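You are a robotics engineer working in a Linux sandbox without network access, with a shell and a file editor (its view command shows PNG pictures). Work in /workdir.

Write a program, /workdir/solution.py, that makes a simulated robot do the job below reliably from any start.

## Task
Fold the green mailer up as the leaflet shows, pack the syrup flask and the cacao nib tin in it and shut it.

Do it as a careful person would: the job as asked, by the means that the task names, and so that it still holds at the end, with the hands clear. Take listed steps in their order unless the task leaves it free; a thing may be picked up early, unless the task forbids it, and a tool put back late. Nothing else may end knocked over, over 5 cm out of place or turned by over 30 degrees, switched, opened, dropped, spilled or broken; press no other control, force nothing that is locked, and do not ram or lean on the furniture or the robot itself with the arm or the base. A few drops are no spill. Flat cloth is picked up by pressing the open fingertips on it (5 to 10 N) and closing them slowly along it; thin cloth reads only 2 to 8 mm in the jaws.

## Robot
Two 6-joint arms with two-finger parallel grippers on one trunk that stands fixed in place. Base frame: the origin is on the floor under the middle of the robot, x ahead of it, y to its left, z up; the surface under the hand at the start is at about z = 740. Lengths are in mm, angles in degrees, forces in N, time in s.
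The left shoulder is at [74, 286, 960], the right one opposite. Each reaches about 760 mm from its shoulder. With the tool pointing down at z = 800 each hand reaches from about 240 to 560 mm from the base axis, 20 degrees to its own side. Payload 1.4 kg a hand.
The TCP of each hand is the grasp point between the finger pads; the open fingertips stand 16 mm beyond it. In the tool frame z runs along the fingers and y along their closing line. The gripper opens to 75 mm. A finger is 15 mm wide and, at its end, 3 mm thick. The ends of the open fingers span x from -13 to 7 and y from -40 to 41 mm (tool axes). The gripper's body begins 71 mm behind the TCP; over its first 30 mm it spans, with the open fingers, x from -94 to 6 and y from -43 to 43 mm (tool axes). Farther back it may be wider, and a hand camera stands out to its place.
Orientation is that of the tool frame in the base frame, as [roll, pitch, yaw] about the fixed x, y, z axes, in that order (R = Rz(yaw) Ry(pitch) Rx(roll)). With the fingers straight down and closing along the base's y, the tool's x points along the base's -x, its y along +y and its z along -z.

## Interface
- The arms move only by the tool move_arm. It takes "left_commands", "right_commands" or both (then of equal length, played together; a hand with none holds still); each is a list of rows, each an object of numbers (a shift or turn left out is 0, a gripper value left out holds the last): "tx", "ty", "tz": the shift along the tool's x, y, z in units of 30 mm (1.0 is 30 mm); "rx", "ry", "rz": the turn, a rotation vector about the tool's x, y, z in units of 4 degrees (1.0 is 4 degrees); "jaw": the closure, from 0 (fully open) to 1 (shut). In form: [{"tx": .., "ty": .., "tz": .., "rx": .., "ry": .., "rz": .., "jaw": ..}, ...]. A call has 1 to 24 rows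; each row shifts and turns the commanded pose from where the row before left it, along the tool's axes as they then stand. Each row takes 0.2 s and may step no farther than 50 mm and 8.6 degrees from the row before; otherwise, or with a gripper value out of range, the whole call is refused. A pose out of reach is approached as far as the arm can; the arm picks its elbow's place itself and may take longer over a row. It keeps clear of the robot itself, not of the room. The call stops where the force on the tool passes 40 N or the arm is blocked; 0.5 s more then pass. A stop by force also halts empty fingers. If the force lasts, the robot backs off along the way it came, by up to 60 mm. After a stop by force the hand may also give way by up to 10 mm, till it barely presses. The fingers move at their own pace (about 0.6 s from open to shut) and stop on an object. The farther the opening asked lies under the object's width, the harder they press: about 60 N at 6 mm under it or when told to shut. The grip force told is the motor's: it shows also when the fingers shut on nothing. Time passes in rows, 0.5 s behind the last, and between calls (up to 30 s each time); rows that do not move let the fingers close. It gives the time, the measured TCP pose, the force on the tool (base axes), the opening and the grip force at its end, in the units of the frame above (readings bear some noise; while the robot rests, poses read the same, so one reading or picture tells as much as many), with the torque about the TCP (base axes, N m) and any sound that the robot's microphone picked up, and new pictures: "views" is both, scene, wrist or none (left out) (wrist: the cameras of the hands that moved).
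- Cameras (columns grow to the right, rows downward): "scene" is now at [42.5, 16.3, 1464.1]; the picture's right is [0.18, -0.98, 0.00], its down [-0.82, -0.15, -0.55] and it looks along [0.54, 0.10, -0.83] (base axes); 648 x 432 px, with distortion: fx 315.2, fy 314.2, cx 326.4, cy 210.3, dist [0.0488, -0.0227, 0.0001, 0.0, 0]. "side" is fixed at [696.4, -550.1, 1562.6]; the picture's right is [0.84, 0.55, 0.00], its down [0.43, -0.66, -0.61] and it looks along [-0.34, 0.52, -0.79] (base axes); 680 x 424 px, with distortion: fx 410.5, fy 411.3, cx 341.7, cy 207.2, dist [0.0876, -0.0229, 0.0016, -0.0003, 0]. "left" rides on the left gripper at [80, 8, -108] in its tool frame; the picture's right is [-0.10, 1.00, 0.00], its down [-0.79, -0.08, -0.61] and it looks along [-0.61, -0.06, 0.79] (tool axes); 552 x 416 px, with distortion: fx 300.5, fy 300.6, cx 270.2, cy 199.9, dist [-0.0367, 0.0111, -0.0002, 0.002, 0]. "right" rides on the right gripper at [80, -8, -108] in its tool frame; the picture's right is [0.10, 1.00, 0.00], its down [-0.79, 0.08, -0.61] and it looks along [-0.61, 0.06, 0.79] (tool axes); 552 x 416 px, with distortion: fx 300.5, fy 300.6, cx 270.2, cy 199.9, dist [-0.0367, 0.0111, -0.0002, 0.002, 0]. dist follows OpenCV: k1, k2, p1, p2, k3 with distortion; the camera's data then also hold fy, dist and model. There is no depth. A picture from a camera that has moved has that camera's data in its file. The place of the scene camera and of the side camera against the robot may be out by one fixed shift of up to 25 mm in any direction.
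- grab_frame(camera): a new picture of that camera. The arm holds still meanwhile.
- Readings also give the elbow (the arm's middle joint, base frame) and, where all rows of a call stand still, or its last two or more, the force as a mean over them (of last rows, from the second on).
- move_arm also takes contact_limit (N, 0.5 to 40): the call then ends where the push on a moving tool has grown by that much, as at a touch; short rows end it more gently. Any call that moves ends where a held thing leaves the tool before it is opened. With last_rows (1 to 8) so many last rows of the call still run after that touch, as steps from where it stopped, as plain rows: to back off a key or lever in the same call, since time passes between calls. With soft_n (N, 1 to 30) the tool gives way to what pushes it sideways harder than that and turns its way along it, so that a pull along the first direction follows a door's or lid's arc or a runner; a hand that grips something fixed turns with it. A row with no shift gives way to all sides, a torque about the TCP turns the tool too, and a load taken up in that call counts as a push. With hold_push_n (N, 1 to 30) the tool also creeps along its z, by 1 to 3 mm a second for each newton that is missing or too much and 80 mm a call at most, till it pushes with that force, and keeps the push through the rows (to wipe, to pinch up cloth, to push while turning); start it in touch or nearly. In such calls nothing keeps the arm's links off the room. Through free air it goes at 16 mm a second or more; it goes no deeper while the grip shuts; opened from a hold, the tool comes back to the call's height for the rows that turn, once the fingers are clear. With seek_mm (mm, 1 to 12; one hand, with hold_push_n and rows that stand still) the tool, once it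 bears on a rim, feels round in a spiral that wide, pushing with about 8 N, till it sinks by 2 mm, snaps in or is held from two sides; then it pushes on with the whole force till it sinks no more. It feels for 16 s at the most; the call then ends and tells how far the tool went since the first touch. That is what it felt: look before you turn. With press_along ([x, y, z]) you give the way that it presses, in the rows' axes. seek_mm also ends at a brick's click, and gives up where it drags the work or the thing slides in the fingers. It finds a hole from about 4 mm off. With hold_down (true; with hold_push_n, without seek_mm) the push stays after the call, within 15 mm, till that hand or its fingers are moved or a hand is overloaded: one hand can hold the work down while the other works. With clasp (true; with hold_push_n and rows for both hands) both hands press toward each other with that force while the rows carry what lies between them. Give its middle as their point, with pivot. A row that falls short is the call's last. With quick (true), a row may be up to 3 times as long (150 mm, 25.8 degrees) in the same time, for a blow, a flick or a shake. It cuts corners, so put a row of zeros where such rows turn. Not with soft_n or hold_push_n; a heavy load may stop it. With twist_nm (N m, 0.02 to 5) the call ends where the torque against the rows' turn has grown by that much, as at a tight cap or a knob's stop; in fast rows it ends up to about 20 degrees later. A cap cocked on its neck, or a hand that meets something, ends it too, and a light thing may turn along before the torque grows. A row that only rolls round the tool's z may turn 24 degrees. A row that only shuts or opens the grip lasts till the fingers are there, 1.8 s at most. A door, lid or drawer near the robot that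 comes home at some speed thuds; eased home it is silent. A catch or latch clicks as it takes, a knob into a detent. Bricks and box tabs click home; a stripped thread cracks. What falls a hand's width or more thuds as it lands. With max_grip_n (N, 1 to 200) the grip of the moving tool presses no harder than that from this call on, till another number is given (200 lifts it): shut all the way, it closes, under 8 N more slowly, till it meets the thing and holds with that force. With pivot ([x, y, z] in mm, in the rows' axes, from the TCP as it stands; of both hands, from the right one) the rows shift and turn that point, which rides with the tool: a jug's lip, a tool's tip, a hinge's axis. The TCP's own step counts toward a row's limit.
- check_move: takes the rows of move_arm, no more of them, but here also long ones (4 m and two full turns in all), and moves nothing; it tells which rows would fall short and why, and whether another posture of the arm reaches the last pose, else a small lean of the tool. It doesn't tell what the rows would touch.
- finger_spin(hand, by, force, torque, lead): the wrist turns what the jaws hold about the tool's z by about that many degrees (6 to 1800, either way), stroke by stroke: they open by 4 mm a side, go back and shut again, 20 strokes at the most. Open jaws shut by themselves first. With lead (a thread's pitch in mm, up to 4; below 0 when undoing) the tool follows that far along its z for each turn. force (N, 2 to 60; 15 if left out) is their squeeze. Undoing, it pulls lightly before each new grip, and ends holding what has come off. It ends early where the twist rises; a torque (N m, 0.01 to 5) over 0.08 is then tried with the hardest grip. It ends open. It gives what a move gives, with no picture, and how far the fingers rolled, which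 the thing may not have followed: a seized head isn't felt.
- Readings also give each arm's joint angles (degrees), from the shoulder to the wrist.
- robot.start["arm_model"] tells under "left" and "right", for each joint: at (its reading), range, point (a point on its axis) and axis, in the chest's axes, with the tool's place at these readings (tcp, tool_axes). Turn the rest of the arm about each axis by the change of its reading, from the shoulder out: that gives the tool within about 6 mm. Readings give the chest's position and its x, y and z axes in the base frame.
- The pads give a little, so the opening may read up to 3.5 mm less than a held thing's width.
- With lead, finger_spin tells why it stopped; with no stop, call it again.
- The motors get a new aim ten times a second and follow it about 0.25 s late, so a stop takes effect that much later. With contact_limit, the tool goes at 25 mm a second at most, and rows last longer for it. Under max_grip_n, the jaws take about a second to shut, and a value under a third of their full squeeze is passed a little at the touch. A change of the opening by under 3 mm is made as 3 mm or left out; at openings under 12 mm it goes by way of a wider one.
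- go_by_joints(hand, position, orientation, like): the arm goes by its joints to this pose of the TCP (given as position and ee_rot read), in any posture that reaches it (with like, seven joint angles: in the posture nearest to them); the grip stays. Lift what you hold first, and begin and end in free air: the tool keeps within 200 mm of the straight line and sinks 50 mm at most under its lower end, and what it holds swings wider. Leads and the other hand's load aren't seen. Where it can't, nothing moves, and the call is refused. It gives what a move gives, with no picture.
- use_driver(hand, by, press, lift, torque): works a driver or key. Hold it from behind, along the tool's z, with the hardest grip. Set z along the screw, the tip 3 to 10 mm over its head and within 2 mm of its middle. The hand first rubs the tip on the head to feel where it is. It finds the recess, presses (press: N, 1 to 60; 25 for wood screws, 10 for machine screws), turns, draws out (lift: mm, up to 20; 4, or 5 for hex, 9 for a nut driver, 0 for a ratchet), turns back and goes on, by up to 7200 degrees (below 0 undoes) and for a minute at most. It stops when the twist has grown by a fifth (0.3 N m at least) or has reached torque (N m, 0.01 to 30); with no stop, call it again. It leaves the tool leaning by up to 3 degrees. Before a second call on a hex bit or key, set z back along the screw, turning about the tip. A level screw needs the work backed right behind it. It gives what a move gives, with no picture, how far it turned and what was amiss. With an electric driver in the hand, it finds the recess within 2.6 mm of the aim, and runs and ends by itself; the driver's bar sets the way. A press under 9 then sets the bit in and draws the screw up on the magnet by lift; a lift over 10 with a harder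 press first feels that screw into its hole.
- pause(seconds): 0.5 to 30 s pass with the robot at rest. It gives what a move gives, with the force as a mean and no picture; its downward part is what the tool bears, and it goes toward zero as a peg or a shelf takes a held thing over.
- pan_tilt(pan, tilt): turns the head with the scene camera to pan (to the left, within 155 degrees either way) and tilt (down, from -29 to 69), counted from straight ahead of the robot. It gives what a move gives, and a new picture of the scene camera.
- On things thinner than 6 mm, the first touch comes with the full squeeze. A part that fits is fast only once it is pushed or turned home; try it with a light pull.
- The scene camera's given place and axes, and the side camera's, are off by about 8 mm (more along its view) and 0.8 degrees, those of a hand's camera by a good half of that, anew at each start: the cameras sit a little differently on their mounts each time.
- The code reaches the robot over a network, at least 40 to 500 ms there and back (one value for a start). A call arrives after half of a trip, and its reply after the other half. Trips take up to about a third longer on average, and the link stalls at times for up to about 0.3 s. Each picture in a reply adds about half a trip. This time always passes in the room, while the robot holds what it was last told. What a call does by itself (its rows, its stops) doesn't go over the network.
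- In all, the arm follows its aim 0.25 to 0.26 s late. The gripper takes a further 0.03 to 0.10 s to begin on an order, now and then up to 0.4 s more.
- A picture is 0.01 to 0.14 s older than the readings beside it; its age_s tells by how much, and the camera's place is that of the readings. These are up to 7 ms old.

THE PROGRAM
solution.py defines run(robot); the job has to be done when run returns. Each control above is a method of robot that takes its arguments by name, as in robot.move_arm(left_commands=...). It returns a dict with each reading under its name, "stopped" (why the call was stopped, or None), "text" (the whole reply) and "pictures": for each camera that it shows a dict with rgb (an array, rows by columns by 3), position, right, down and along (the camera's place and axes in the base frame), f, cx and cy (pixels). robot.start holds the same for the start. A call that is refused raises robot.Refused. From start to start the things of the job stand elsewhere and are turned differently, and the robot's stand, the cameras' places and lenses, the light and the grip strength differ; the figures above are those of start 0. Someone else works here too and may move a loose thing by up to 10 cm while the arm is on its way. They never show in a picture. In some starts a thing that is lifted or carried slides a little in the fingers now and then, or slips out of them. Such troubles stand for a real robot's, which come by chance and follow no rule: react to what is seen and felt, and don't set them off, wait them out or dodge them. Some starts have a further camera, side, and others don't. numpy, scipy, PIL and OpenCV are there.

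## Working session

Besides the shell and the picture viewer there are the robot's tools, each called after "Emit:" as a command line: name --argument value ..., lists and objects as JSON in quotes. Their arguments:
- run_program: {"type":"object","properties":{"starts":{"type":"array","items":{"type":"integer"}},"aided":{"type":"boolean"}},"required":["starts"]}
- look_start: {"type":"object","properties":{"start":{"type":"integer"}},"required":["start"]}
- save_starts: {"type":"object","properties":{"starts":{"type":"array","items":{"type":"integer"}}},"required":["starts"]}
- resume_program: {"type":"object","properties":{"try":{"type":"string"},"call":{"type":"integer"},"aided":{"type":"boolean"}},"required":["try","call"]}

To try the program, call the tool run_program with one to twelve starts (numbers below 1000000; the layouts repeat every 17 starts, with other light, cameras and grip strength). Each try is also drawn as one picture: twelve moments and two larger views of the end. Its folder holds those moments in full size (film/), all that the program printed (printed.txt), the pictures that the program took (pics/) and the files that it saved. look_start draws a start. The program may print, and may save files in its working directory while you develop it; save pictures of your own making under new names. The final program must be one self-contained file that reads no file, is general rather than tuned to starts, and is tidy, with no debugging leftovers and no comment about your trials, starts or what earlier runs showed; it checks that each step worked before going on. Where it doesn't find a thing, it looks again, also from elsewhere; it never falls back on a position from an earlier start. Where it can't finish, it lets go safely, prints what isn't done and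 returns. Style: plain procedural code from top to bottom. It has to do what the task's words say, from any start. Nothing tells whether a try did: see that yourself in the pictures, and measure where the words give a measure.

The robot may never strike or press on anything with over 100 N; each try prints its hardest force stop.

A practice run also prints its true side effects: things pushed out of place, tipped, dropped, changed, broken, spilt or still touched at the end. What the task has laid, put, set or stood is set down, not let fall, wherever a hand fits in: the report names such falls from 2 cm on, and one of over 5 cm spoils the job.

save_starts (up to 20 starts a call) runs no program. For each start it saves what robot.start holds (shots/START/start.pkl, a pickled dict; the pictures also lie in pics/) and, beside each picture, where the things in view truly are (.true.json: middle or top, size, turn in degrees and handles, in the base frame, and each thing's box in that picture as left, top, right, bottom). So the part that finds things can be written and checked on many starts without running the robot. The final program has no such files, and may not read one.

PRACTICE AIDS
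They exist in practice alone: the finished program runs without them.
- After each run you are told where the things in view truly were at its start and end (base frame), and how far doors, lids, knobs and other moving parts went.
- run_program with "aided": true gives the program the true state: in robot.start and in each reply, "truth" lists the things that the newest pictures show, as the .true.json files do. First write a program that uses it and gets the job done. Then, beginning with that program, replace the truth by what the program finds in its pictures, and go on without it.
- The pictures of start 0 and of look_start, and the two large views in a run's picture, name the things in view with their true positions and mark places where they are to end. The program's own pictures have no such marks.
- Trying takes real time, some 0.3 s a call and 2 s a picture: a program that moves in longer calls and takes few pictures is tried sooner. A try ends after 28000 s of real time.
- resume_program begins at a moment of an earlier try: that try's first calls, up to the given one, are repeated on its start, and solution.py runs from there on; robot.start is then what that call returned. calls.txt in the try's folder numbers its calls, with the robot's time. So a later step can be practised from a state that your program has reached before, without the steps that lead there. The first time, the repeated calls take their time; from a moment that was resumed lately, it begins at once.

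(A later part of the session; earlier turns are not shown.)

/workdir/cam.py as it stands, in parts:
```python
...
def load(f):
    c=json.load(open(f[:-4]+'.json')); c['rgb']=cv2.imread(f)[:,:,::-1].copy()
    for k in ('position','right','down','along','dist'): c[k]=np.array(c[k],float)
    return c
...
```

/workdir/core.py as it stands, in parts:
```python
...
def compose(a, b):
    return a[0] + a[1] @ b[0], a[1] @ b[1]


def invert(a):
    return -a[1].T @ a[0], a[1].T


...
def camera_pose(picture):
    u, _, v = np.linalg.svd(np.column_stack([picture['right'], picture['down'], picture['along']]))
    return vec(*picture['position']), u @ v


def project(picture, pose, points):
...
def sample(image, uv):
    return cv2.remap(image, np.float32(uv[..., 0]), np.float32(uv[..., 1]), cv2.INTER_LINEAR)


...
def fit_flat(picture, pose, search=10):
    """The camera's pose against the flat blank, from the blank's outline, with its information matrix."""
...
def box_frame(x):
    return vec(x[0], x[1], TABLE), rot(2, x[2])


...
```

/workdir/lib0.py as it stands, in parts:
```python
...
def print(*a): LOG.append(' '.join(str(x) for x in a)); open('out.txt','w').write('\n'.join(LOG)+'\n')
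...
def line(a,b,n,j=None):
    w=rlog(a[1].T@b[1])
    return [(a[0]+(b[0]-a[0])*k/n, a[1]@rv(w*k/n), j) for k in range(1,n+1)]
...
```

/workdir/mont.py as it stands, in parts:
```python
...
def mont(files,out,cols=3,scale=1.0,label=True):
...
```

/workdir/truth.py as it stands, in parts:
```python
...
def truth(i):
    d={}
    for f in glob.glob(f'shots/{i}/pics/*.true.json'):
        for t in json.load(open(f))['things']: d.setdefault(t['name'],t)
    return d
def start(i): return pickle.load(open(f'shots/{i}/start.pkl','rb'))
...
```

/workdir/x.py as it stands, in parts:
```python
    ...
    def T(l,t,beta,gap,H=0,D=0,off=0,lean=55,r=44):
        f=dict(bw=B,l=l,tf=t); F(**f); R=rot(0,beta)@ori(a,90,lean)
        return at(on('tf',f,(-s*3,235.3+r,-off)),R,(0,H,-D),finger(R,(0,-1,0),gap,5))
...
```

View /workdir/start0/pics/000_scene.png

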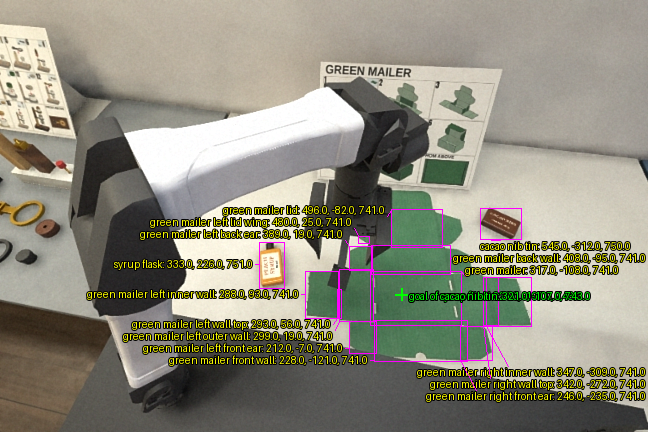

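```bash
cd /workdir && for r in 038 040 045; do echo "#### $r"; cut -c1-170 runs/${r}_start1/out.txt | grep -v MARK; done; cat truth.py cam.py mont.py crop.py obs.py
```

```text
#### 038
seat t 312.5 | r [63.8  3.5 75.5] lag [ 2.2 -6.5 -3.5] F [-0.7  2.3 25.8] o 0 | box(368,8,741,-90,t0) fw=85 lbe=68 lfe=77 rbe=90 rfe=90 riw=108 row=90 rwt=70
seated t 314.5 | r [65.7 -2.8 98.1] lag [ 0.3 -0.2  1.9] F [-1.   0.3 -1.3] o 0 | box(368,8,742,-90,t0) lbe=68 lfe=77 rbe=90 rfe=90 riw=109 row=90 rwt=70
box(368,8,742,-90,t0) lbe=68 lfe=77 rbe=90 rfe=90 riw=109 row=90 rwt=70
pinch t 322.2 | r [90.1 -3.2 38.4] lag [-0.1 -4.8 -2.4] F [0.7 0.5 1.2] o 8 | box(368,8,742,-90,t0) fw=85 lbe=68 lfe=77 rbe=90 rfe=90 riw=112 row=90 rwt=68
hold t 323.4 | r [84.6  2.5 40.6] lag [  5.4 -10.5  -4.6] F [-0.4  3.8 17.1] o 8 | box(368,8,741,-90,t0) fw=85 lbe=68 lfe=77 rbe=90 rfe=90 riw=113 row=90 rwt=67
ears in t 325.6 | l [-56.3  -0.8  62. ] lag [0.3 0.8 2. ] F [-0.8  0.5  2.8] o 30 | box(368,8,741,-90,t0) bw=85 fw=84 lbe=78 lfe=97 rbe=90 rfe=90 riw=113 row=90 rwt=67
free t 326.8 | l [-60.7  -1.   92. ] lag [0.7 1.  3. ] F [-0.2  2.3 -0.7] o 30 | box(368,8,741,-90,t0) bw=85 fw=84 lbe=78 lfe=84 rbe=90 rfe=90 riw=113 row=90 rwt=67
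box(368,8,741,-90,t0) bw=85 fw=84 lbe=78 lfe=84 rbe=90 rfe=90 riw=113 row=90 rwt=67
down t 332.9 | l [-242.9   -6.6    0.4] lag [-0.1  1.6 -0.4] F [-0.5  0.   7.7] o 39 | box(368,8,742,-90,t0) bw=85 fw=84 lbe=78 rbe=90 rfe=90 riw=113 row=90 rwt=67
lift t 335.5 | l [-234.2   -7.2   14.7] lag [-0.8  2.2  1.6] F [-2.9  0.  -0.2] o 40 | box(368,8,742,-90,t0) bw=85 fw=84 lbe=78 liw=2 low=4 lwt=2 rbe=90 rfe=90 riw=113 ro
off t 337.9 | l [-245.9   -5.3    0.7] lag [1.9 0.3 0.7] F [-2.7 -0.5  6.8] o 39 | box(368,8,742,-90,t0) bw=85 fw=84 rbe=90 rfe=90 riw=113 row=90 rwt=67
scoop t 340.8 | l [-210.9   -6.1    4.6] lag [-4.1  1.1 -2.3] F [0.1 0.3 0. ] o 40 | box(368,7,742,-90,t0) bw=85 fw=84 lbe=78 liw=3 low=6 lwt=3 rbe=90 rfe=90 riw=113 row=
raise t 342.5 | l [-176.4   -6.4   29.1] lag [2.8 1.4 0.1] F [-1.1 -0.7 -0.5] o 75 | box(368,7,742,-90,t0) fw=84 lbe=78 lfe=84 liw=6 low=16 lwt=7 rbe=90 rfe=90 riw=113 ro
raise t 344.6 | l [-123.7   -4.4   58.3] lag [-2.7 -0.6 -2.2] F [-3.  -0.8 -1.5] o 75 | box(368,7,742,-90,t0) fw=84 lbe=85 lfe=84 low=62 rbe=90 rfe=90 riw=113 row=90 rwt=
raise t 346.0 | l [-96.1  -4.5  65. ] lag [-3.7 -0.5 -3.9] F [-1.9  1.3 -1.2] o 75 | box(368,7,742,-90,t0) fw=84 lbe=89 lfe=89 low=87 rbe=90 rfe=90 riw=113 row=90 rwt=67
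back t 349.1 | l [-232.1   -6.3   99.4] lag [-1.2  1.3 -1.6] F [ 1.8 -2.6  0.8] o 75 | box(368,7,742,-90,t0) bw=85 fw=84 rbe=90 rfe=90 riw=113 row=90 rwt=67
box(368,7,742,-90,t0) bw=85 fw=84 low=41 rbe=90 rfe=90 riw=113 row=90 rwt=67
w1 t 353.7 | l [-123.3  -13.8   52.3] lag [-1.7 -0.2 -2.3] F [-1.5 -0.3  0.5] o 58 | box(368,7,742,-90,t0) fw=84 lbe=89 lfe=89 liw=2 low=87 lwt=3 rbe=90 rfe=90 riw=113 ro
w2 t 356.1 l [-96.8 -17.8  54.3] bias [2.7 0.  2.7] F [-3.1  1.8  0.5] o58 | box(368,7,742,-90,t0) fw=84 lbe=93 lfe=92 liw=10 low=91 lwt=41 rbe=90 rfe=90 riw=113 row=90 r
w4 t 358.5 | l [-99.7 -25.2  49.4] lag [ 1.7 11.2  5.6] F [-1.4 -2.8  1.9] o 58 | box(368,7,741,-90,t0) fw=84 lbe=90 lfe=90 liw=27 low=90 lwt=91 rbe=90 rfe=90 riw=113 row
w6 t 361.4 | l [-93.9 -18.7  30.1] lag [-2.1  4.7 -6.1] F [ 0.6 -1.1  7.8] o 22 | box(368,7,741,-90,t0) fw=84 lbe=90 lfe=90 liw=73 low=90 lwt=90 rbe=90 rfe=90 riw=113 row
w8 t 363.7 | l [-93.7 -19.2  29.7] lag [-2.3  5.2 -7.7] F [ 0.9 -1.7  7.8] o 9 | box(369,6,741,-90,t0) fw=84 lbe=90 lfe=90 liw=112 low=90 lwt=68 rbe=90 rfe=90 riw=113 row
open t 364.9 | l [-91.3 -15.6  26.5] lag [-4.7  1.6 -4.5] F [-0.7 -1.   1.8] o 41 | box(369,6,741,-90,t0) fw=84 lbe=89 lfe=89 liw=90 low=88 lwt=70 rbe=90 rfe=90 riw=113 r
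box(369,6,741,-90,t0) fw=84 lbe=82 lfe=84 liw=60 low=51 lwt=51 rbe=90 rfe=90 riw=113 row=90 rwt=67
seat t 375.1 | l [-64.2  -3.   74.5] lag [-1.8 -0.  -2.5] F [ 3.7  0.7 23.5] o 0 | box(369,6,741,-90,t0) fw=84 lbe=87 lfe=88 liw=79 low=52 lwt=39 rbe=90 rfe=90 riw=113 ro
seated t 376.9 | l [-64.1  -5.2  98. ] lag [-1.9  2.2  2. ] F [ 0.1  0.3 -1. ] o 0 | box(369,6,742,-90,t0) fw=84 lbe=82 lfe=84 liw=60 low=51 lwt=47 rbe=90 rfe=90 riw=113 
box(367,-3,741,-89,t0) lbe=78 lfe=84 liw=59 low=51 lwt=47 rbe=88 rfe=88 riw=65 row=85 rwt=52
#### 040
down t 352.5 | r [84.5  2.  40.4] lag [  4.5 -10.   -4.4] F [-0.8  1.7 18.1] o 8 | box(368,7,742,-90,t0) bw=85 fw=84 lfe=84 low=41 rfe=90 riw=113 row=90 rwt=67
    ([90.1, 67.1, 112.9], 'x 87.0 z 3.4')
ease 13 t 354.4 | r [84.1  0.2 39.3] lag [ 4.9 -8.2 -3.3] F [-0.8  2.4 16.7] o 9 | box(368,7,742,-90,t0) bw=84 fw=82 riw=108 rwt=72
    ([89.9, 71.9, 108.2], 'x 87.0 z 2.9') 16.4
ease 9 t 356.2 | r [83.8  0.4 39. ] lag [ 5.2 -8.4 -3. ] F [-1.2  2.5 15.9] o 9 | box(368,7,742,-90,t0) bw=83 fw=83 riw=103 rwt=77
    ([89.7, 76.9, 103.3], 'x 86.9 z 2.4') 13.1
grip t 357.8 | r [85.   0.2 38.2] lag [ 5.  -8.2 -8.2] F [ 0.2 -0.5 15.7] o 9 | box(368,7,742,-90,t0) rwt=78
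    ([89.7, 77.6, 102.7], 'x 87.0 z 2.3')
w1 t 360.6 | l [-123.5  -14.7   51.7] lag [-1.5  0.7 -1.7] F [-2.1  1.1 -1.3] o 58 | box(368,7,742,-90,t0) lbe=89 lfe=89 liw=2 low=88 lwt=2
w2 t 362.0 l [-100.3  -17.2   51.8] bias [0. 0. 0.] F [-3.7 -0.4  1.5] o58 | box(368,7,742,-90,t0) lbe=106 lfe=105 liw=12 low=92 lwt=39 riw=102
w4 t 364.4 | l [-99.  -26.2  49.8] lag [ 1.  12.2  5.2] F [-0.9 -1.1  2.2] o 58 | box(368,7,741,-90,t0) lbe=95 lfe=95 liw=34 low=91 lwt=84 riw=103
w6 t 367.4 | l [-94.5 -18.1  13.9] lag [-1.5  4.1 -0.9] F [1.8 1.4 1. ] o 35 | box(368,7,741,-90,t0) lbe=92 lfe=92 liw=73 low=90
w7 t 370.3 l [-96.4 -16.5  11.9] bias [0.  7.6 0.1] F [-0.5 -2.3  1.2] o35 | box(368,7,742,-90,t0) lbe=89 lfe=89 liw=74 low=89
    ([88.9, 84.4, 73.9], 'x 60.9 z 7.0')
w8 t 372.3 | l [-90.1 -14.3  12.1] lag [-0.9  8.   1. ] F [0.4 0.1 1.7] o 8 | box(369,6,741,-90,t0) lbe=90 lfe=90 liw=111 low=90 lwt=69
    ([90.0, 68.8, 111.2], 'x 87.0 z 3.2')
down t 374.2 | l [-87.2 -13.3  10.8] lag [-3.8  6.9  2.3] F [ 1.4  1.3 16.5] o 8 | box(369,6,741,-90,t0)
    ([90.0, 68.8, 111.2], 'x 87.0 z 3.2')
ease 13 t 376.0 | l [-87.6 -13.1  10.6] lag [-3.4  6.7  2.5] F [ 1.   0.9 17. ] o 9 | box(369,6,741,-90,t0) liw=109 lwt=71
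    ([89.9, 70.8, 109.3], 'x 87.0 z 3.0') 16.3
ease 9 t 377.8 | l [-87.7 -13.1  10.3] lag [-3.3  6.7  2.8] F [ 1.2  0.2 14. ] o 9 | box(369,6,741,-90,t0) liw=106 lwt=74
    ([89.8, 74.1, 106.1], 'x 87.0 z 2.7') 13.1
ease 6 t 379.6 | l [-88.  -13.7   7.2] lag [-3.   7.3  5.9] F [ 1.6  1.2 10.9] o 9 | box(369,6,741,-90,t0) liw=101 lwt=79
    ([89.7, 79.2, 101.1], 'x 87.0 z 2.1') 7.8
open t 381.4 | l [-91.5 -10.3  11.7] lag [1.5 2.3 3.3] F [ 0.5  0.4 -0.3] o 30 | box(369,6,742,-90,t0) liw=100
    ([89.6, 78.9, 100.4], 'x 85.8 z 2.1')
open t 383.0 | r [89.8 -4.5 27.8] lag [ 0.2 -3.5 -2.8] F [-0.1 -0.4  0.1] o 29 | box(369,6,741,-90,t0) riw=102 rwt=77
    ([90.0, 77.4, 101.9], 'x 85.8 z 2.3')
seat t 392.6 | l [-68.5  -7.3  69.5] lag [2.5 4.3 2.5] F [ 1.2 -0.5 25. ] o 0 | box(369,6,742,-90,t0) bw=87 fw=87 liw=88 lwt=93 rwt=78 heard: click, click
seated t 394.6 | l [-67.5  -5.2  98. ] lag [1.5 2.2 2. ] F [ 1.4 -1.9 -0.3] o 0 | box(369,6,741,-90,t0) lwt=92
    ([89.6, 91.7, 87.8], 'x 85.9 z 0.7')
seat t 404.9 | r [65.1  4.3 74. ] lag [ 0.9 -7.3 -2. ] F [-1.8  2.1 23.9] o 0 | box(368,6,742,-90,t0) bw=89 fw=89 riw=87 rwt=93 heard: click, click
seated t 406.9 | r [64.8 -2.3 98. ] lag [ 1.2 -0.7  2. ] F [ 0.3 -0.1 -0.8] o 0 | box(368,5,741,-90,t0) rwt=92
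    ([89.6, 92.1, 87.3], 'x 85.8 z 0.6')
box(368,5,741,-90,t0)
syrup flask [-0.9  0.5  0. ] 62.0
at t 420.5 l [-330.9   -4.1    8.4] bias [-3.3  1.4  0.7] F [-0.5 -0.5  0. ] o75 | box(368,5,741,-90,t0)
grip t 423.8 | l [-331.6   -3.5    8.4] lag [-1.7 -0.2  0.3] F [-0.2 -0.8 -0.2] o 52 | box(368,5,741,-90,t0)
carry t 432.3 | l [ -4.8 -12.2 107.8] lag [4.8 4.6 3.6] F [-2.5 -1.  -1. ] o 52 | box(368,5,741,-90,t0)
over t 436.1 l [ 0.1  5.1 28.9] bias [2.3 5.1 1.9] F [-0.4 -2.1 -0.9] o52 | box(368,5,742,-90,t1)
down t 438.3 | l [-1.2  4.1 16.9] lag [ 3.5  7.2 -1.8] F [-1.4 -0.6  4.9] o 52 | box(368,5,741,-90,t0) l=-3
let t 439.9 | l [ 1.5  8.3 17.7] lag [ 0.8  3.  -2.6] F [-0.7 -0.6 -0.1] o 60 | box(368,5,742,-90,t0)
up t 442.7 | l [-214.3  -11.6  140.7] lag [-0.7 -0.2  0.7] F [1.3 2.6 1. ] o 60 | box(368,5,741,-90,t0)
[('syrup flask', [374.0, 7.0, 754.0], -89.0)]
cacao nib tin [-1.   0.1  0. ] 85.0
at t 451.1 r [337.3   0.7   6.5] bias [ 0.3 -4.6 -0.7] F [ 1.2  1.5 -1.6] o75 | box(368,5,741,-90,t0)
grip t 454.3 | r [336.4   1.    6.1] lag [ 1.9 -4.6  1.2] F [-0.9  0.2  0.8] o 52 | box(368,5,741,-90,t0)
carry t 459.7 | r [  2.   -3.7 111.5] lag [-2.  -0.8 -2.4] F [ 2.3 -2.2 -0.8] o 52 | box(368,5,741,-90,t0)
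over t 464.2 r [ 1.3  3.1 47.6] bias [-1.  -2.8  0.8] F [-0.1  0.2 -0.7] o52 | box(368,5,741,-90,t0)
down t 466.5 | r [ 1.4  1.7 34.5] lag [-2.4  1.7 -0.8] F [0.4 0.8 4.3] o 52 | box(368,5,741,-90,t0)
let t 468.1 | r [-0.9  4.6 35.5] lag [-0.  -1.2 -1.9] F [ 0.9 -0.2  0.5] o 60 | box(368,5,741,-90,t0)
up t 470.9 | r [213.3  -6.4 138.6] lag [ 1.7 -2.3  0.5] F [-1.4 -0.3 -0.8] o 60 | box(368,5,741,-90,t0)
[('cacao nib tin', [370.0, 0.0, 775.0], 88.0)]
wing t 475.7 | l [-117.8   59.4  132.2] lag [-0.2 -1.1 -3.7] F [ 0.   1.  -0.2] o 52 | r [117.6  62.8 132.7] lag [ 0.4 -4.5 -4.2] F [-0.6 -2.4  1.2] o 49 | box(368,5,741,
pinch t 477.9 | l [-117.9   58.8  129.6] lag [-0.1 -0.5 -1.1] F [-0.8 -0.5 -0.8] o 2 | r [116.6  61.2 131.5] lag [ 1.4 -2.9 -3. ] F [-1.2  1.5  0.9] o 2 | box(373,5,741,-
turn t 481.2 | l [-93.2  25.2 129.5] lag [ 3.7 -2.2 -0.5] F [ 0.   0.2 -2.1] o 2 | r [ 90.8  26.1 130.6] lag [-1.3 -3.1 -1.6] F [ 1.5 -0.4  2.5] o 2 | box(373,7,742,-90,t
box(373,7,742,-90,t1)
back t 484.1 | l [-112.    39.   129.5] lag [ 1.7 -2.8 -0.7] F [-1.  -2.2  0.3] o 2 | r [111.4  36.7 129.5] lag [-1.  -0.6 -0.8] F [-0.4 -1.9  0.2] o 2 | box(373,7,742,-9
open t 485.6 | l [-111.3   36.4  128.7] lag [ 1.  -0.3  0.1] F [ 0.5  0.2 -0.2] o 30 | r [111.2  36.3 129.6] lag [-0.9 -0.2 -0.8] F [-0.7  0.3 -0.5] o 30 | box(373,7,741,
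box(373,7,741,-91,t0)
in t 490.9 | l [-122.1   36.   133.8] lag [ 0.1 -0.2 -1. ] F [-0.7  2.  -0.2] o 46 | r [122.   38.5 133.4] lag [ 0.  -2.8 -0.6] F [1.1 1.2 0.1] o 46 | box(373,7,741,-91,t
push t 493.1 | l [-45.5  25.  136.8] lag [-6.5 -1.2 -3.9] F [-0.2  0.1 -0.2] o 46 | r [ 46.7  28.5 138.2] lag [ 5.3 -4.8 -5.3] F [-0.5  1.4  0.3] o 46 | box(335,8,742,-88
box(335,8,742,-88,t0)
squeeze t 496.8 | l [-46.8  51.8 134. ] lag [-1.2  3.  -1.5] F [-0.1 -1.5 -0.1] o 0 | r [ 46.7  54.5 134.3] lag [ 1.3  0.3 -1.8] F [ 0.6 -0.9  0.4] o 0 | box(335,8,741,-8
box(335,8,741,-88,t0)
open t 499.5 | l [-61.2  22.4 133.9] lag [-0.8 -2.7 -0.9] F [ 0.8  1.6 -0.4] o 54 | r [ 59.9  25.  132.6] lag [ 2.1 -5.3  0.4] F [-0.6  1.3 -1.1] o 54 | box(333,8,742,-89
box(333,8,741,-89,t0)
tuck t 510.4 | r [ 48.7  56.9 217.8] lag [-0.7 -4.5 -3.6] F [0.3 3.4 1.2] o 50 | box(333,8,741,-89,t0)
pinch t 512.2 | r [ 49.7  54.5 214.2] lag [-1.7 -2.1 -0. ] F [ 0.9 -0.2  0.7] o 2 | box(333,8,741,-89,t0) bw=90 tf=3
fold t 516.1 | r [ 44.3  12.8 186.3] lag [0. 0. 0.] F [ 1.1 -0.8  3.5] o 2 | box(342,11,741,-88,t0) l=10 tf=69 ar as the arm can: row 13 (row 13: joint 4 at its end (1 is
stopped
#### 045
wing t 475.9 | l [-117.4   58.   133.5] lag [-0.6 -1.5 -5. ] F [-1.1 -0.1  0.2] o 52 | r [116.6  60.3 131.9] lag [ 1.4 -3.8 -3.4] F [0.9 1.6 0.1] o 49 | box(368,5,741,-90
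pinch t 478.1 | l [-117.9   57.   131.8] lag [-0.1 -0.5 -3.3] F [-0.6 -0.9 -0.1] o 2 | r [117.3  57.1 130.1] lag [ 0.7 -0.6 -1.6] F [ 0.8 -0.8  1.6] o 2 | box(370,5,741,-
turn t 482.7 | l [-69.3  24.3 132.3] lag [ 3.1 -0.1 -3.8] F [-2.  -0.5 -0.1] o 2 | r [105.8  33.3 130.7] lag [ 1.6 -2.2 -2.2] F [-0.3  0.1  0.7] o 2 | box(387,2,742,-90,t
turn t 487.4 | l [-101.4   28.3  130.1] lag [ 1.4 -3.  -1.6] F [ 0.4  1.3 -1.5] o 2 | r [ 68.2  26.5 131.2] lag [-2.  -2.4 -2.7] F [ 3.  -0.8  1.3] o 2 | box(389,2,742,-9
turn t 490.3 | l [-101.5   28.3  130.1] lag [ 1.5 -2.9 -1.6] F [-0.4  0.4 -0.5] o 2 | r [ 99.   29.5 131.2] lag [ 1.  -4.2 -2.7] F [ 1.2 -1.6  0. ] o 2 | box(390,2,742,-9
open t 491.8 | l [-101.1   27.2  129.1] lag [ 1.1 -1.9 -0.6] F [-0.3 -1.4  1.5] o 30 | r [ 99.6  29.9 131.2] lag [ 0.4 -4.6 -2.7] F [ 0.7 -0.2  1. ] o 30 | box(390,2,741,
box(390,2,741,-91,t0)
in t 497.8 | l [-111.9   21.5  133.6] lag [-0.1 -1.6 -1.1] F [-1.3  3.  -0.5] o 54 | r [111.   24.4 133.1] lag [ 1.  -4.5 -0.6] F [ 0.4  2.4 -0.5] o 54 | box(390,2,741,-9
push t 499.8 | l [-66.7  11.7 138.7] lag [-7.3  4.2 -6.2] F [-0.7 -0.2  0.4] o 54 | r [ 65.7  15.1 138.7] lag [ 8.3  0.8 -6.2] F [ 1.   1.9 -0.7] o 54 | box(390,2,741,-90
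squeeze t 503.5 | l [-44.7  50.  136.7] lag [ 3.7  2.9 -4.2] F [-3.4 -1.7  1.6] o 7 | r [ 44.   50.3 136.8] lag [-3.   2.6 -4.3] F [ 4.4 -2.2  0.5] o 8 | box(388,-1,741,-
open t 505.7 | l [-79.3  14.9 131.6] lag [-0.7  1.   0.9] F [-0.4 -1.2 -0.7] o 54 | r [ 78.1  16.6 130.8] lag [ 1.9 -0.7  1.7] F [ 0.2 -0.2 -0.8] o 54 | box(389,-1,741,-8
box(389,-1,741,-89,t0) llw=94 rlw=93
tuck t 513.8 | r [ 42.5  56.1 215.4] lag [-2.5  0.4 -1.2] F [-0.6  3.8  1.4] o 50 | box(389,-1,741,-89,t0)
pinch t 515.6 | r [ 43.1  55.3 213.6] lag [-3.1  1.2  0.6] F [ 0.8 -0.4  0.2] o 2 | box(390,-1,741,-89,t0) llw=93 tf=2
fold t 519.3 | r [ 37.9 139.2 151.1] lag [ 2.1 -1.6 -5.8] F [ 1.5 -4.1  9. ] o 2 | box(410,0,777,-88,t39) l=4 tf=117
box(410,0,777,-88,t39) bw=89
back t 522.5 | r [ 41.   31.7 200.2] lag [-1. -4. -2.] F [-0.3  0.7  1.4] o 2 | box(391,0,742,-90,t0) l=-2 tf=62
open t 523.7 | r [ 40.6  30.4 199. ] lag [-0.6 -2.8 -0.8] F [ 0.   1.  -0.2] o 40 | box(391,0,741,-90,t0)
box(391,0,741,-90,t0)
over t 529.4 | r [ -0.6  16.8 224.1] lag [-2.4 -2.9 -3.7] F [ 1.3 -2.7 -0.3] o 68 | box(391,0,741,-90,t0)
box(391,0,741,-90,t0)
down1 t 532.1 | r [ -2.3   5.7 175.2] lag [-0.7 -6.5  1.7] F [ 1.4 -0.5  2. ] o 68 | box(391,0,741,-90,t0) bw=91 l=9 tf=92
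box(391,0,741,-90,t0)
down2 t 533.9 r [ -1.    7.9 162.8] bias [0. 0. 0.] F [ 0.8 -1.2  5.1] o68 | box(391,0,741,-90,t0) l=10 tf=112
box(391,0,741,-90,t0)
wedge t 535.7 r [ -2.1   4.6 159.7] bias [0. 0. 0.] F [0.1 0.5 2.6] o47 | box(391,0,741,-90,t0) fw=91 tf=115
box(391,0,741,-90,t0)
lower t 537.5 r [ -3.8 -11.9 149.7] lag [ 0.8 -0.3 -4.3] bias [0. 0. 0.] F [-0.7  3.9  3.5] o47 | box(391,0,741,-90,t0) l=19 lwt=91 tf=114
box(391,0,741,-90,t0)
lower t 539.4 r [ -3.6 -28.1 132. ] lag [ 0.6  1.8 -2.5] bias [ 0.6 -0.2 -3.4] F [0.6 0.5 5.1] o48 | box(391,0,741,-90,t0) l=32
box(391,0,741,-90,t0)
lower t 541.2 r [ -4.3 -38.9 111.2] lag [ 1.3  2.2 -0.2] bias [ 1.1  1.2 -5.4] F [1.4 0.4 6.8] o48 | box(391,0,741,-90,t0) l=46
box(391,0,741,-90,t0)
lower t 542.8 r [ -3.4 -46.8  87.8] lag [0.4 4.4 6.4] bias [ 2.1  3.  -5.6] F [ 0.5 -1.8  4.8] o48 | box(391,0,741,-90,t0) l=64 tf=110
box(391,0,741,-90,t0)
lower t 544.4 r [ -4.4 -49.4  72.8] lag [1.4 4.6 5.7] bias [ 2.5  6.5 -0.5] F [-2.6  1.5  1.7] o48 | box(391,0,741,-90,t0) l=73 tf=109
box(391,0,741,-90,t0)
rear [-5.1 -7.1 93.1]
let t 547.0 r [  1.3 -13.1  80.8] lag [-6.4  5.   9.3] bias [0. 0. 0.] F [-0.1  0.3  1.7] o52 | box(390,-1,741,-89,t0) fw=90 l=84 tf=95
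let t 548.4 r [  3.9 -13.5  76. ] lag [-9.   3.4  9.1] bias [0. 0. 0.] F [0.6 0.3 1.3] o66 | box(388,-1,741,-89,t0) fw=89 l=87 tf=92
box(388,-1,741,-89,t0)
press t 550.7 | r [ -1.  -12.   72.7] lag [-4.1 -3.  -3.7] F [ 4.2  0.1 15.7] o 66 | box(388,-1,741,-89,t0) l=91 tf=88
box(388,-1,741,-89,t0)
off t 553.1 | r [ -3.5 -21.  146. ] lag [-1.6  5.9  7.1] F [-0.1  0.3 -1.4] o 66 | box(388,-1,741,-89,t0)
box(388,-1,741,-89,t0)
box(388,-1,741,-89,t0)
import json,glob,pickle,numpy as np
def truth(i):
    d={}
    for f in glob.glob(f'shots/{i}/pics/*.true.json'):
        for t in json.load(open(f))['things']: d.setdefault(t['name'],t)
    return d
def start(i): return pickle.load(open(f'shots/{i}/start.pkl','rb'))
if __name__=='__main__':
  names=set()
  for i in range(17):
    d=truth(i); s=start(i); names|=set(d)
    m=d['green mailer']; f=d['syrup flask']; t=d['cacao nib tin']
    print(i,m['centre'],m['size'],m['yaw'],'| F',f['centre'],f['size'],f['yaw'],'| T',t['centre'],t['size'],t['yaw'],'| chest',s['chest position'],s['left_position'],s['right_position'],list(s['pictures']), s['pictures']['scene']['position'])
  print(names)
  d=truth(3)
  for k,v in d.items(): print({a:b for a,b in v.items() if a!='box'})
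import json,cv2,numpy as np
def load(f):
    c=json.load(open(f[:-4]+'.json')); c['rgb']=cv2.imread(f)[:,:,::-1].copy()
    for k in ('position','right','down','along','dist'): c[k]=np.array(c[k],float)
    return c
def campose(c):
    R=np.column_stack([c['right'],c['down'],c['along']]); u,_,v=np.linalg.svd(R); return np.array(c['position'],float),u@v
def project(c,X,pose=None):
    p,R=pose or campose(c); Y=(np.asarray(X,float)-p)@R
    x=Y[...,0]/Y[...,2]; y=Y[...,1]/Y[...,2]; k1,k2,p1,p2,k3=c['dist']; r=np.minimum(x*x+y*y,2.5)
    g=1+k1*r+k2*r*r+k3*r**3
    return np.stack([c['f']*(x*g+2*p1*x*y+p2*(r+2*x*x))+c['cx'],c['fy']*(y*g+p1*(r+2*y*y)+2*p2*x*y)+c['cy']],-1)
def rect(c,T,x0,x1,y0,y1,s,pose=None,z=0):
    X,Y=np.meshgrid(np.arange(x0,x1,1/s),np.arange(y1,y0,-1/s))
    W=T[0]+np.stack([X,Y,X*0+z],-1)@T[1].T
    uv=project(c,W,pose).astype(np.float32)
    return cv2.remap(c['rgb'],uv[...,0],uv[...,1],cv2.INTER_CUBIC)[:,:,::-1].copy()
import sys,cv2,numpy as np,glob
def mont(files,out,cols=3,scale=1.0,label=True):
    ims=[]
    for f in files:
        im=cv2.imread(f) if isinstance(f,str) else f
        if scale!=1: im=cv2.resize(im,None,fx=scale,fy=scale,interpolation=cv2.INTER_AREA if scale<1 else cv2.INTER_CUBIC)
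        if label and isinstance(f,str): cv2.putText(im,f.split('/')[-1][:-4],(4,14),0,0.5,(0,0,255),1,cv2.LINE_AA)
        ims.append(im)
    h=max(i.shape[0] for i in ims); w=max(i.shape[1] for i in ims)
    cols=min(cols,len(ims)); rows=-(-len(ims)//cols)
    M=np.zeros((rows*h,cols*w,3),np.uint8)
    for k,i in enumerate(ims): M[k//cols*h:k//cols*h+i.shape[0],k%cols*w:k%cols*w+i.shape[1]]=i
    cv2.imwrite(out,M)
if __name__=='__main__':
    mont(sys.argv[3:],'v/a.png',int(sys.argv[1]),float(sys.argv[2]))
"""crop.py run scale cols names... : side/scene pictures cropped round the box"""
import sys,json,cv2,numpy as np,glob
from mont import mont
run,half,cols=sys.argv[1],int(sys.argv[2]),int(sys.argv[3]); out=[]
for n in sys.argv[4:]:
    f=glob.glob('runs/%s_*/pics/%03d_*.png'%(run,int(n)))[0]; im=cv2.imread(f); g=(im[...,1]>1.15*im[...,2].astype(float))&(im[...,1]>1.15*im[...,0].astype(float))&(im[...,1]>35)
    if 'side' in f or 'scene' in f:
        k,l,st,c=cv2.connectedComponentsWithStats(cv2.dilate(np.uint8(g),np.ones((3,3)))); u,v=c[1+np.argmax(st[1:,4])].astype(int)
        u=min(max(u,half),im.shape[1]-half); v=min(max(v,half),im.shape[0]-half)
        im=im[v-half:v+half,u-half:u+half]
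    im=cv2.resize(im,(420,420) if im.shape[0]==im.shape[1] else (420,316),interpolation=cv2.INTER_CUBIC); im=np.uint8(255*(im/255.)**.7)
    im=cv2.copyMakeBorder(im,0,420-im.shape[0],0,0,0); cv2.putText(im,n,(4,16),0,.6,(0,0,255)); out.append(im)
mont(out,'v/a.png',cols)
import glob,cv2,sys,numpy as np
from mont import mont
d=sorted(glob.glob('runs/*/'))[-1]; f=sorted(glob.glob(d+'pics/*_%s.png'%sys.argv[1]))[-int(sys.argv[2]):]
o=[]
for n in f:
    im=cv2.imread(n)[::-1,::-1][60:400,110:430].copy(); im=np.uint8(255*(im/255.)**.7); cv2.putText(im,n.split('/')[-1][:3],(4,16),0,.6,(0,0,255)); o.append(im)
mont(o,'v/a.png',4)
```

```bash
cd /workdir && ls shots/1 shots/1/pics; python3 - <<'E'
import pickle,json,glob
for i in range(17):
    st=pickle.load(open(f'shots/{i}/start.pkl','rb'))
    print(i,list(st['pictures']),[round(x) for x in st['left_position']],[round(x) for x in st['right_position']],st.get('head pan, tilt'), [round(x) for x in st['pictures']['scene']['position']],st['pictures']['scene']['rgb'].shape,round(st['pictures']['scene']['f']))
print(st.keys()); print({k:v for k,v in st['pictures']['scene'].items() if k!='rgb'})
print(json.load(open(glob.glob('shots/1/pics/*scene.true.json')[0])).__repr__()[:2500])
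E
python3 mont.py 4 0.6 $(for i in 1 2 3 4 5 6 7 8 9 10 11 12 13 14 15 16; do echo shots/$i/pics/000_scene.png; done)
```

```text
shots/1:
pics
start.pkl

shots/1/pics:
000_left.json
000_left.png
000_left.true.json
000_right.json
000_right.png
000_right.true.json
000_scene.json
000_scene.png
000_scene.true.json
000_side.json
000_side.png
000_side.true.json
0 ['scene', 'right', 'left', 'side'] [269, 44, 984] [222, -506, 982] [10.4, 56.6] [42, 16, 1464] (432, 648, 3) 315
1 ['scene', 'right', 'left', 'side'] [356, 171, 951] [319, -102, 951] [-0.4, 63.8] [32, 0, 1453] (432, 648, 3) 309
2 ['scene', 'right', 'left', 'side'] [319, 539, 951] [263, -73, 998] [-1.4, 58.5] [41, -2, 1461] (432, 648, 3) 304
3 ['scene', 'right', 'left', 'side'] [349, 365, 950] [304, -389, 988] [30.0, 68.8] [14, 34, 1447] (432, 648, 3) 256
4 ['scene', 'right', 'left', 'side'] [310, 138, 1024] [326, -74, 950] [11.4, 59.9] [37, 17, 1459] (432, 648, 3) 294
5 ['scene', 'right', 'left', 'side'] [226, 499, 996] [289, -422, 949] [23.6, 66.2] [21, 30, 1450] (432, 648, 3) 267
6 ['scene', 'right', 'left', 'side'] [311, 368, 949] [297, -368, 1009] [-22.7, 66.3] [22, -28, 1450] (432, 648, 3) 258
7 ['scene', 'right', 'left', 'side'] [317, 107, 951] [301, -144, 997] [-7.4, 66.4] [27, -9, 1450] (432, 648, 3) 262
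8 ['scene', 'right', 'left', 'side'] [346, 193, 952] [274, -451, 978] [3.6, 68.5] [23, 4, 1447] (432, 648, 3) 284
9 ['scene', 'right', 'left', 'side'] [304, 552, 951] [266, -71, 996] [-4.0, 67.4] [25, -5, 1449] (432, 648, 3) 285
10 ['scene', 'right', 'left', 'side'] [308, 129, 951] [318, -534, 952] [7.0, 68.8] [22, 8, 1447] (432, 648, 3) 269
11 ['scene', 'right', 'left', 'side'] [311, 118, 951] [358, -166, 951] [1.4, 58.3] [41, 2, 1461] (432, 648, 3) 269
12 ['scene', 'right', 'left', 'side'] [353, 180, 952] [301, -145, 977] [5.4, 62.0] [35, 8, 1456] (432, 648, 3) 302
13 ['scene', 'right', 'left', 'side'] [286, 571, 951] [268, -51, 1005] [10.2, 57.6] [41, 16, 1462] (432, 648, 3) 276
14 ['scene', 'right', 'left', 'side'] [268, 45, 1005] [329, -218, 951] [-11.7, 64.5] [29, -16, 1452] (432, 648, 3) 278
15 ['scene', 'right', 'left', 'side'] [297, 558, 952] [268, -64, 994] [-5.6, 62.0] [35, -8, 1456] (432, 648, 3) 337
16 ['scene', 'right', 'left', 'side'] [265, 64, 1004] [293, -564, 953] [2.4, 68.4] [23, 3, 1448] (432, 648, 3) 262
dict_keys(['stopped', 'text', 't', 'left_position', 'left_ee_rot', 'left_ft_force', 'left_ft_torque', 'left_opening', 'left_grasp_force', 'left_joint angles', 'left_elbow', 'right_position', 'right_ee_rot', 'right_ft_force', 'right_ft_torque', 'right_opening', 'right_grasp_force', 'right_joint angles', 'right_elbow', 'chest position', 'chest axes', 'head pan, tilt', 'pictures', 'arm_model'])
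{'position': array([  23.4,    3. , 1447.5]), 'right': array([ 0.0422, -0.9991,  0.    ]), 'down': array([-0.9291, -0.0392, -0.3679]), 'along': array([ 0.3675,  0.0155, -0.9299]), 'f': 262.1, 'cx': 326.4, 'cy': 210.3, 'fy': 261.3, 'dist': array([ 0.0488, -0.0227,  0.0001,  0.    ,  0.    ]), 'model': 'radial', 'age_s': 0.019}
{'time_s': 0.0, 'things': [{'name': 'green mailer', 'centre': [377.0, 31.0, 741.0], 'size': [186.0, 113.0, 3.0], 'yaw': -87.0, 'tilt': 0, 'foot_top_z': [740.0, 743.0], 'box': [282, 183, 358, 228]}, {'name': 'syrup flask', 'centre': [363.0, 335.0, 751.0], 'size': [108.0, 52.0, 22.0], 'yaw': 62.0, 'tilt': 0, 'foot_top_z': [740.0, 762.0], 'box': [174, 195, 219, 227]}, {'name': 'green mailer inside', 'top': [381.0, 31.0, 743.0], 'size': [142.0, 86.0], 'yaw': -87.0}, {'name': 'cacao nib tin', 'centre': [369.0, -333.0, 750.0], 'size': [80.0, 52.0, 20.0], 'yaw': 85.0, 'tilt': 0, 'foot_top_z': [740.0, 760.0], 'box': [448, 193, 486, 216]}, {'name': 'green mailer left outer wall', 'centre': [370.0, 159.0, 741.0], 'moves': 'turns', 'axis': [1.0, 0.06, 0.0], 'pivot': [372.0, 124.0, 741.0], 'now': -0.0, 'shut_open': [90.0, 0.0], 'box': [252, 187, 282, 231]}, {'name': 'green mailer left wall top', 'centre': [368.0, 197.0, 741.0], 'moves': 'turns', 'axis': [1.0, 0.06, 0.0], 'pivot': [368.0, 193.0, 741.0], 'now': 0.0, 'shut_open': [90.0, 0.0], 'box': [250, 190, 254, 229]}, {'name': 'green mailer right front ear', 'centre': [294.0, -89.0, 741.0], 'handles': [[299.0, -108.0, 741.0]], 'moves': 'turns', 'axis': [-1.0, -0.06, 0.0], 'pivot': [290.0, -64.0, 741.0], 'now': -0.0, 'shut_open': [90.0, 0.0], 'box': [357, 223, 381, 249]}, {'name': 'green mailer left inner wall', 'centre': [366.0, 234.0, 741.0], 'handles': [[364.0, 260.0, 741.0]], 'moves': 'turns', 'axis': [1.0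, 0.06, 0.0], 'pivot': [368.0, 200.0, 741.0], 'now': 0.0, 'shut_open': [90.0, 0.0], 'box': [221, 190, 252, 230]}, {'name': 'green mailer right outer wall', 'centre': [384.0, -97.0, 741.0], 'moves': 'turns', 'axis': [-1.0, -0.06, 0.0], 'pivot': [382.0, -62.0, 741.0], 'now': -0.0, 'shut_open': [90.0, 0.0], 'box': [353, 181, 387, 223]}, {'name': 'green mailer right wall top', 'centre': [386.0, -134.0, 741.0], 'moves': 'turns', 'axis': [-1.0, -0.06, 0.0], 'pivot': [386.0, -131.0, 741.0], 'now': 0.0, 'shut_open': [90.0, 0.0], 'box': [380, 183, 389, 221]}, {'name': 'green mailer left front ear', 'centre': [281.0, 141.0, 741.0], 'handles': [[284.0, 161.0, 741.0]], 'moves': 'turns', 'axis': [1.0, 0.06, 0.0], 'pivot': [281.0, 116.0, 741.0], 'now': -0.0, 'shut_open': [90.0, 0.0], 'box': [260, 229, 283, 254]}, {'name': 'green mailer right inner wall', 'centre': [388.0, -172.0, 741.0], 'handles': [[390.0, -198.0, 741.0]], 'moves': 'turns', 'axis': [-1.0, -0.06, 0.0], 'pivot': [386.0, -138.0, 741.0], 'now': 0.0, 'shut_open': 
```

View /workdir/v/a.png

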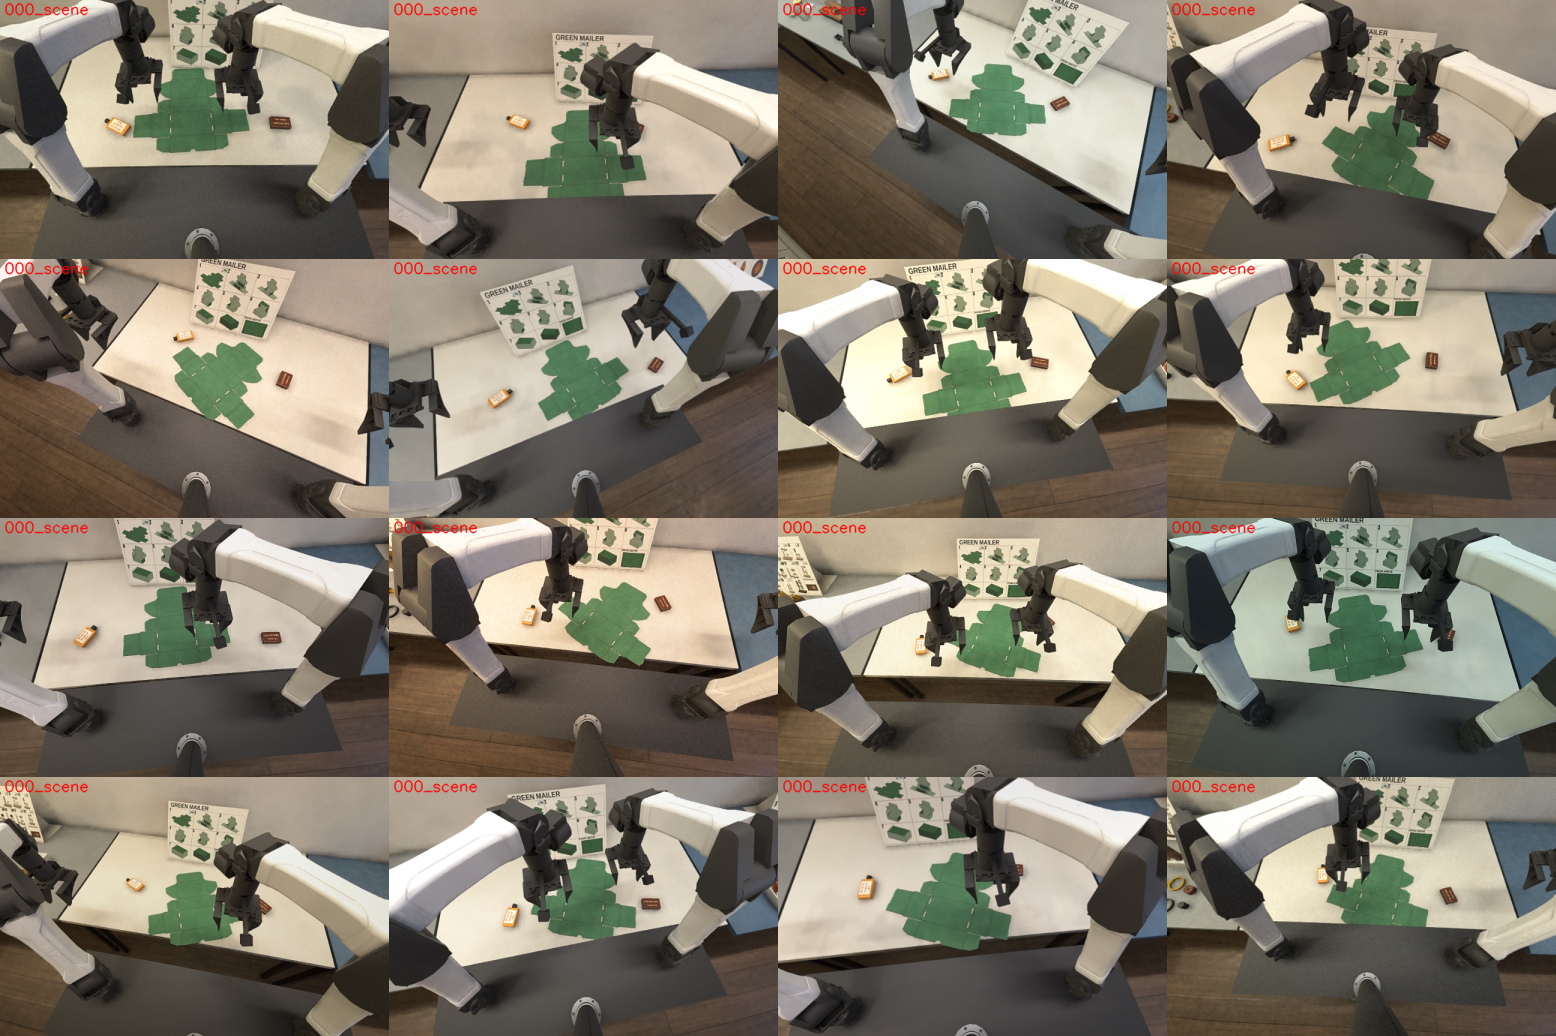

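```bash
cd /workdir && for r in 030 035 036 037 038 040 045; do echo $r $(ls runs/${r}_start1/pics | grep png | sed 's/.png//'); done; python3 crop.py 037 75 4 $(ls runs/037_start1/pics | grep 'scene.png' | cut -c1-3 | tail -6) $(ls runs/037_start1/pics | grep 'left.png' | cut -c1-3 | tail -3|head -2)
```

```text
030 056_left 057_scene 070_side 076_scene 077_side
035 079_side 080_scene 089_side 095_side 098_scene 102_scene 110_side 117_side 119_scene 129_side 132_scene 136_side 140_side 141_left
036 133_scene 134_scene 143_side 144_left 150_side 151_left 155_side 156_left 162_side 163_left 165_scene 167_side 168_left 170_side 171_left 174_side 175_left 176_scene
037 134_scene 135_scene 143_side 148_scene 153_side 158_side 160_scene 171_scene 175_side 176_left 179_side 180_left 181_scene 184_scene 187_side 189_side 191_side 192_left 194_side 195_left 199_side 200_left 202_side 203_left 205_side 206_left
038 208_left 209_scene 214_scene 215_left 221_scene 222_left 232_side 235_scene 240_side 245_scene 252_scene 253_side
040 239_scene 240_scene 248_side 262_scene 272_scene 273_side 274_scene 288_side 289_left 293_scene 294_scene 305_side 306_right 311_scene 312_scene 315_side 318_side 319_scene 323_scene 327_side 328_scene 330_side 331_scene 334_scene 335_scene 340_side
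045 315_scene 316_scene 325_scene 332_scene 333_scene 339_left 343_scene 344_left 346_left 348_left 350_left 352_left 354_left 356_left 358_left 360_left 362_left 365_left 367_left 370_left 372_side 373_scene
```

View /workdir/v/a.png

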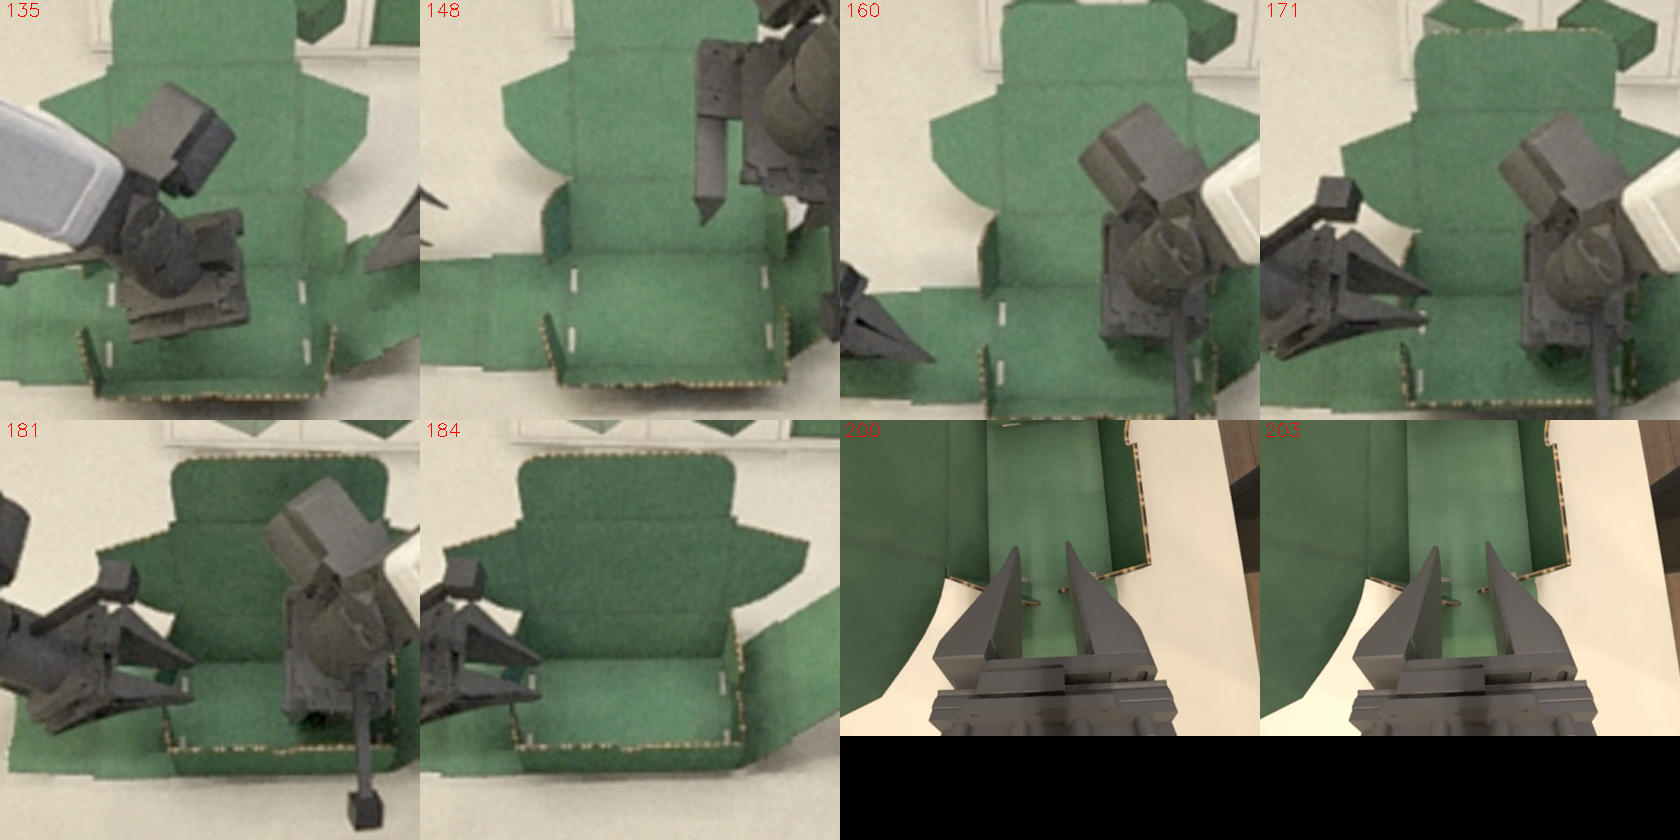

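```bash
cd /workdir && cat > t.py <<'E'
from core import *
import truth,mont
out=[]
for i in [2,3,4,5,6,7,8,10,11,13,14,16]:
    st=truth.start(i); T=truth.truth(i); m=T['green mailer']; B=box_frame((*m['centre'][:2],m['yaw']))
    pic=st['pictures']['side']; pose=camera_pose(pic)
    f=fit_flat(pic,compose(invert(B),pose),3)
    if f: pose=compose(B,f['pose'])
    X,Y=np.meshgrid(np.arange(1000,50,-3.5),np.arange(900,-900,-3.5),indexing='ij')
    im=sample(pic['rgb'],project(pic,pose,np.stack([X,Y,X*0+740],-1)))[:,:,::-1].copy()
    for x in (200,400,600,800): cv2.line(im,(0,int((1000-x)/3.5)),(600,int((1000-x)/3.5)),(255,0,0),1)
    for y in (-400,0,400): cv2.line(im,(int((900-y)/3.5),0),(int((900-y)/3.5),300),(255,0,0),1)
    cv2.putText(im,'%d %s'%(i,bool(f)),(4,16),0,.6,(0,0,255),2); out.append(im)
mont.mont(out,'v/a.png',3)
E
python3 t.py
```

```text
(no output)
```

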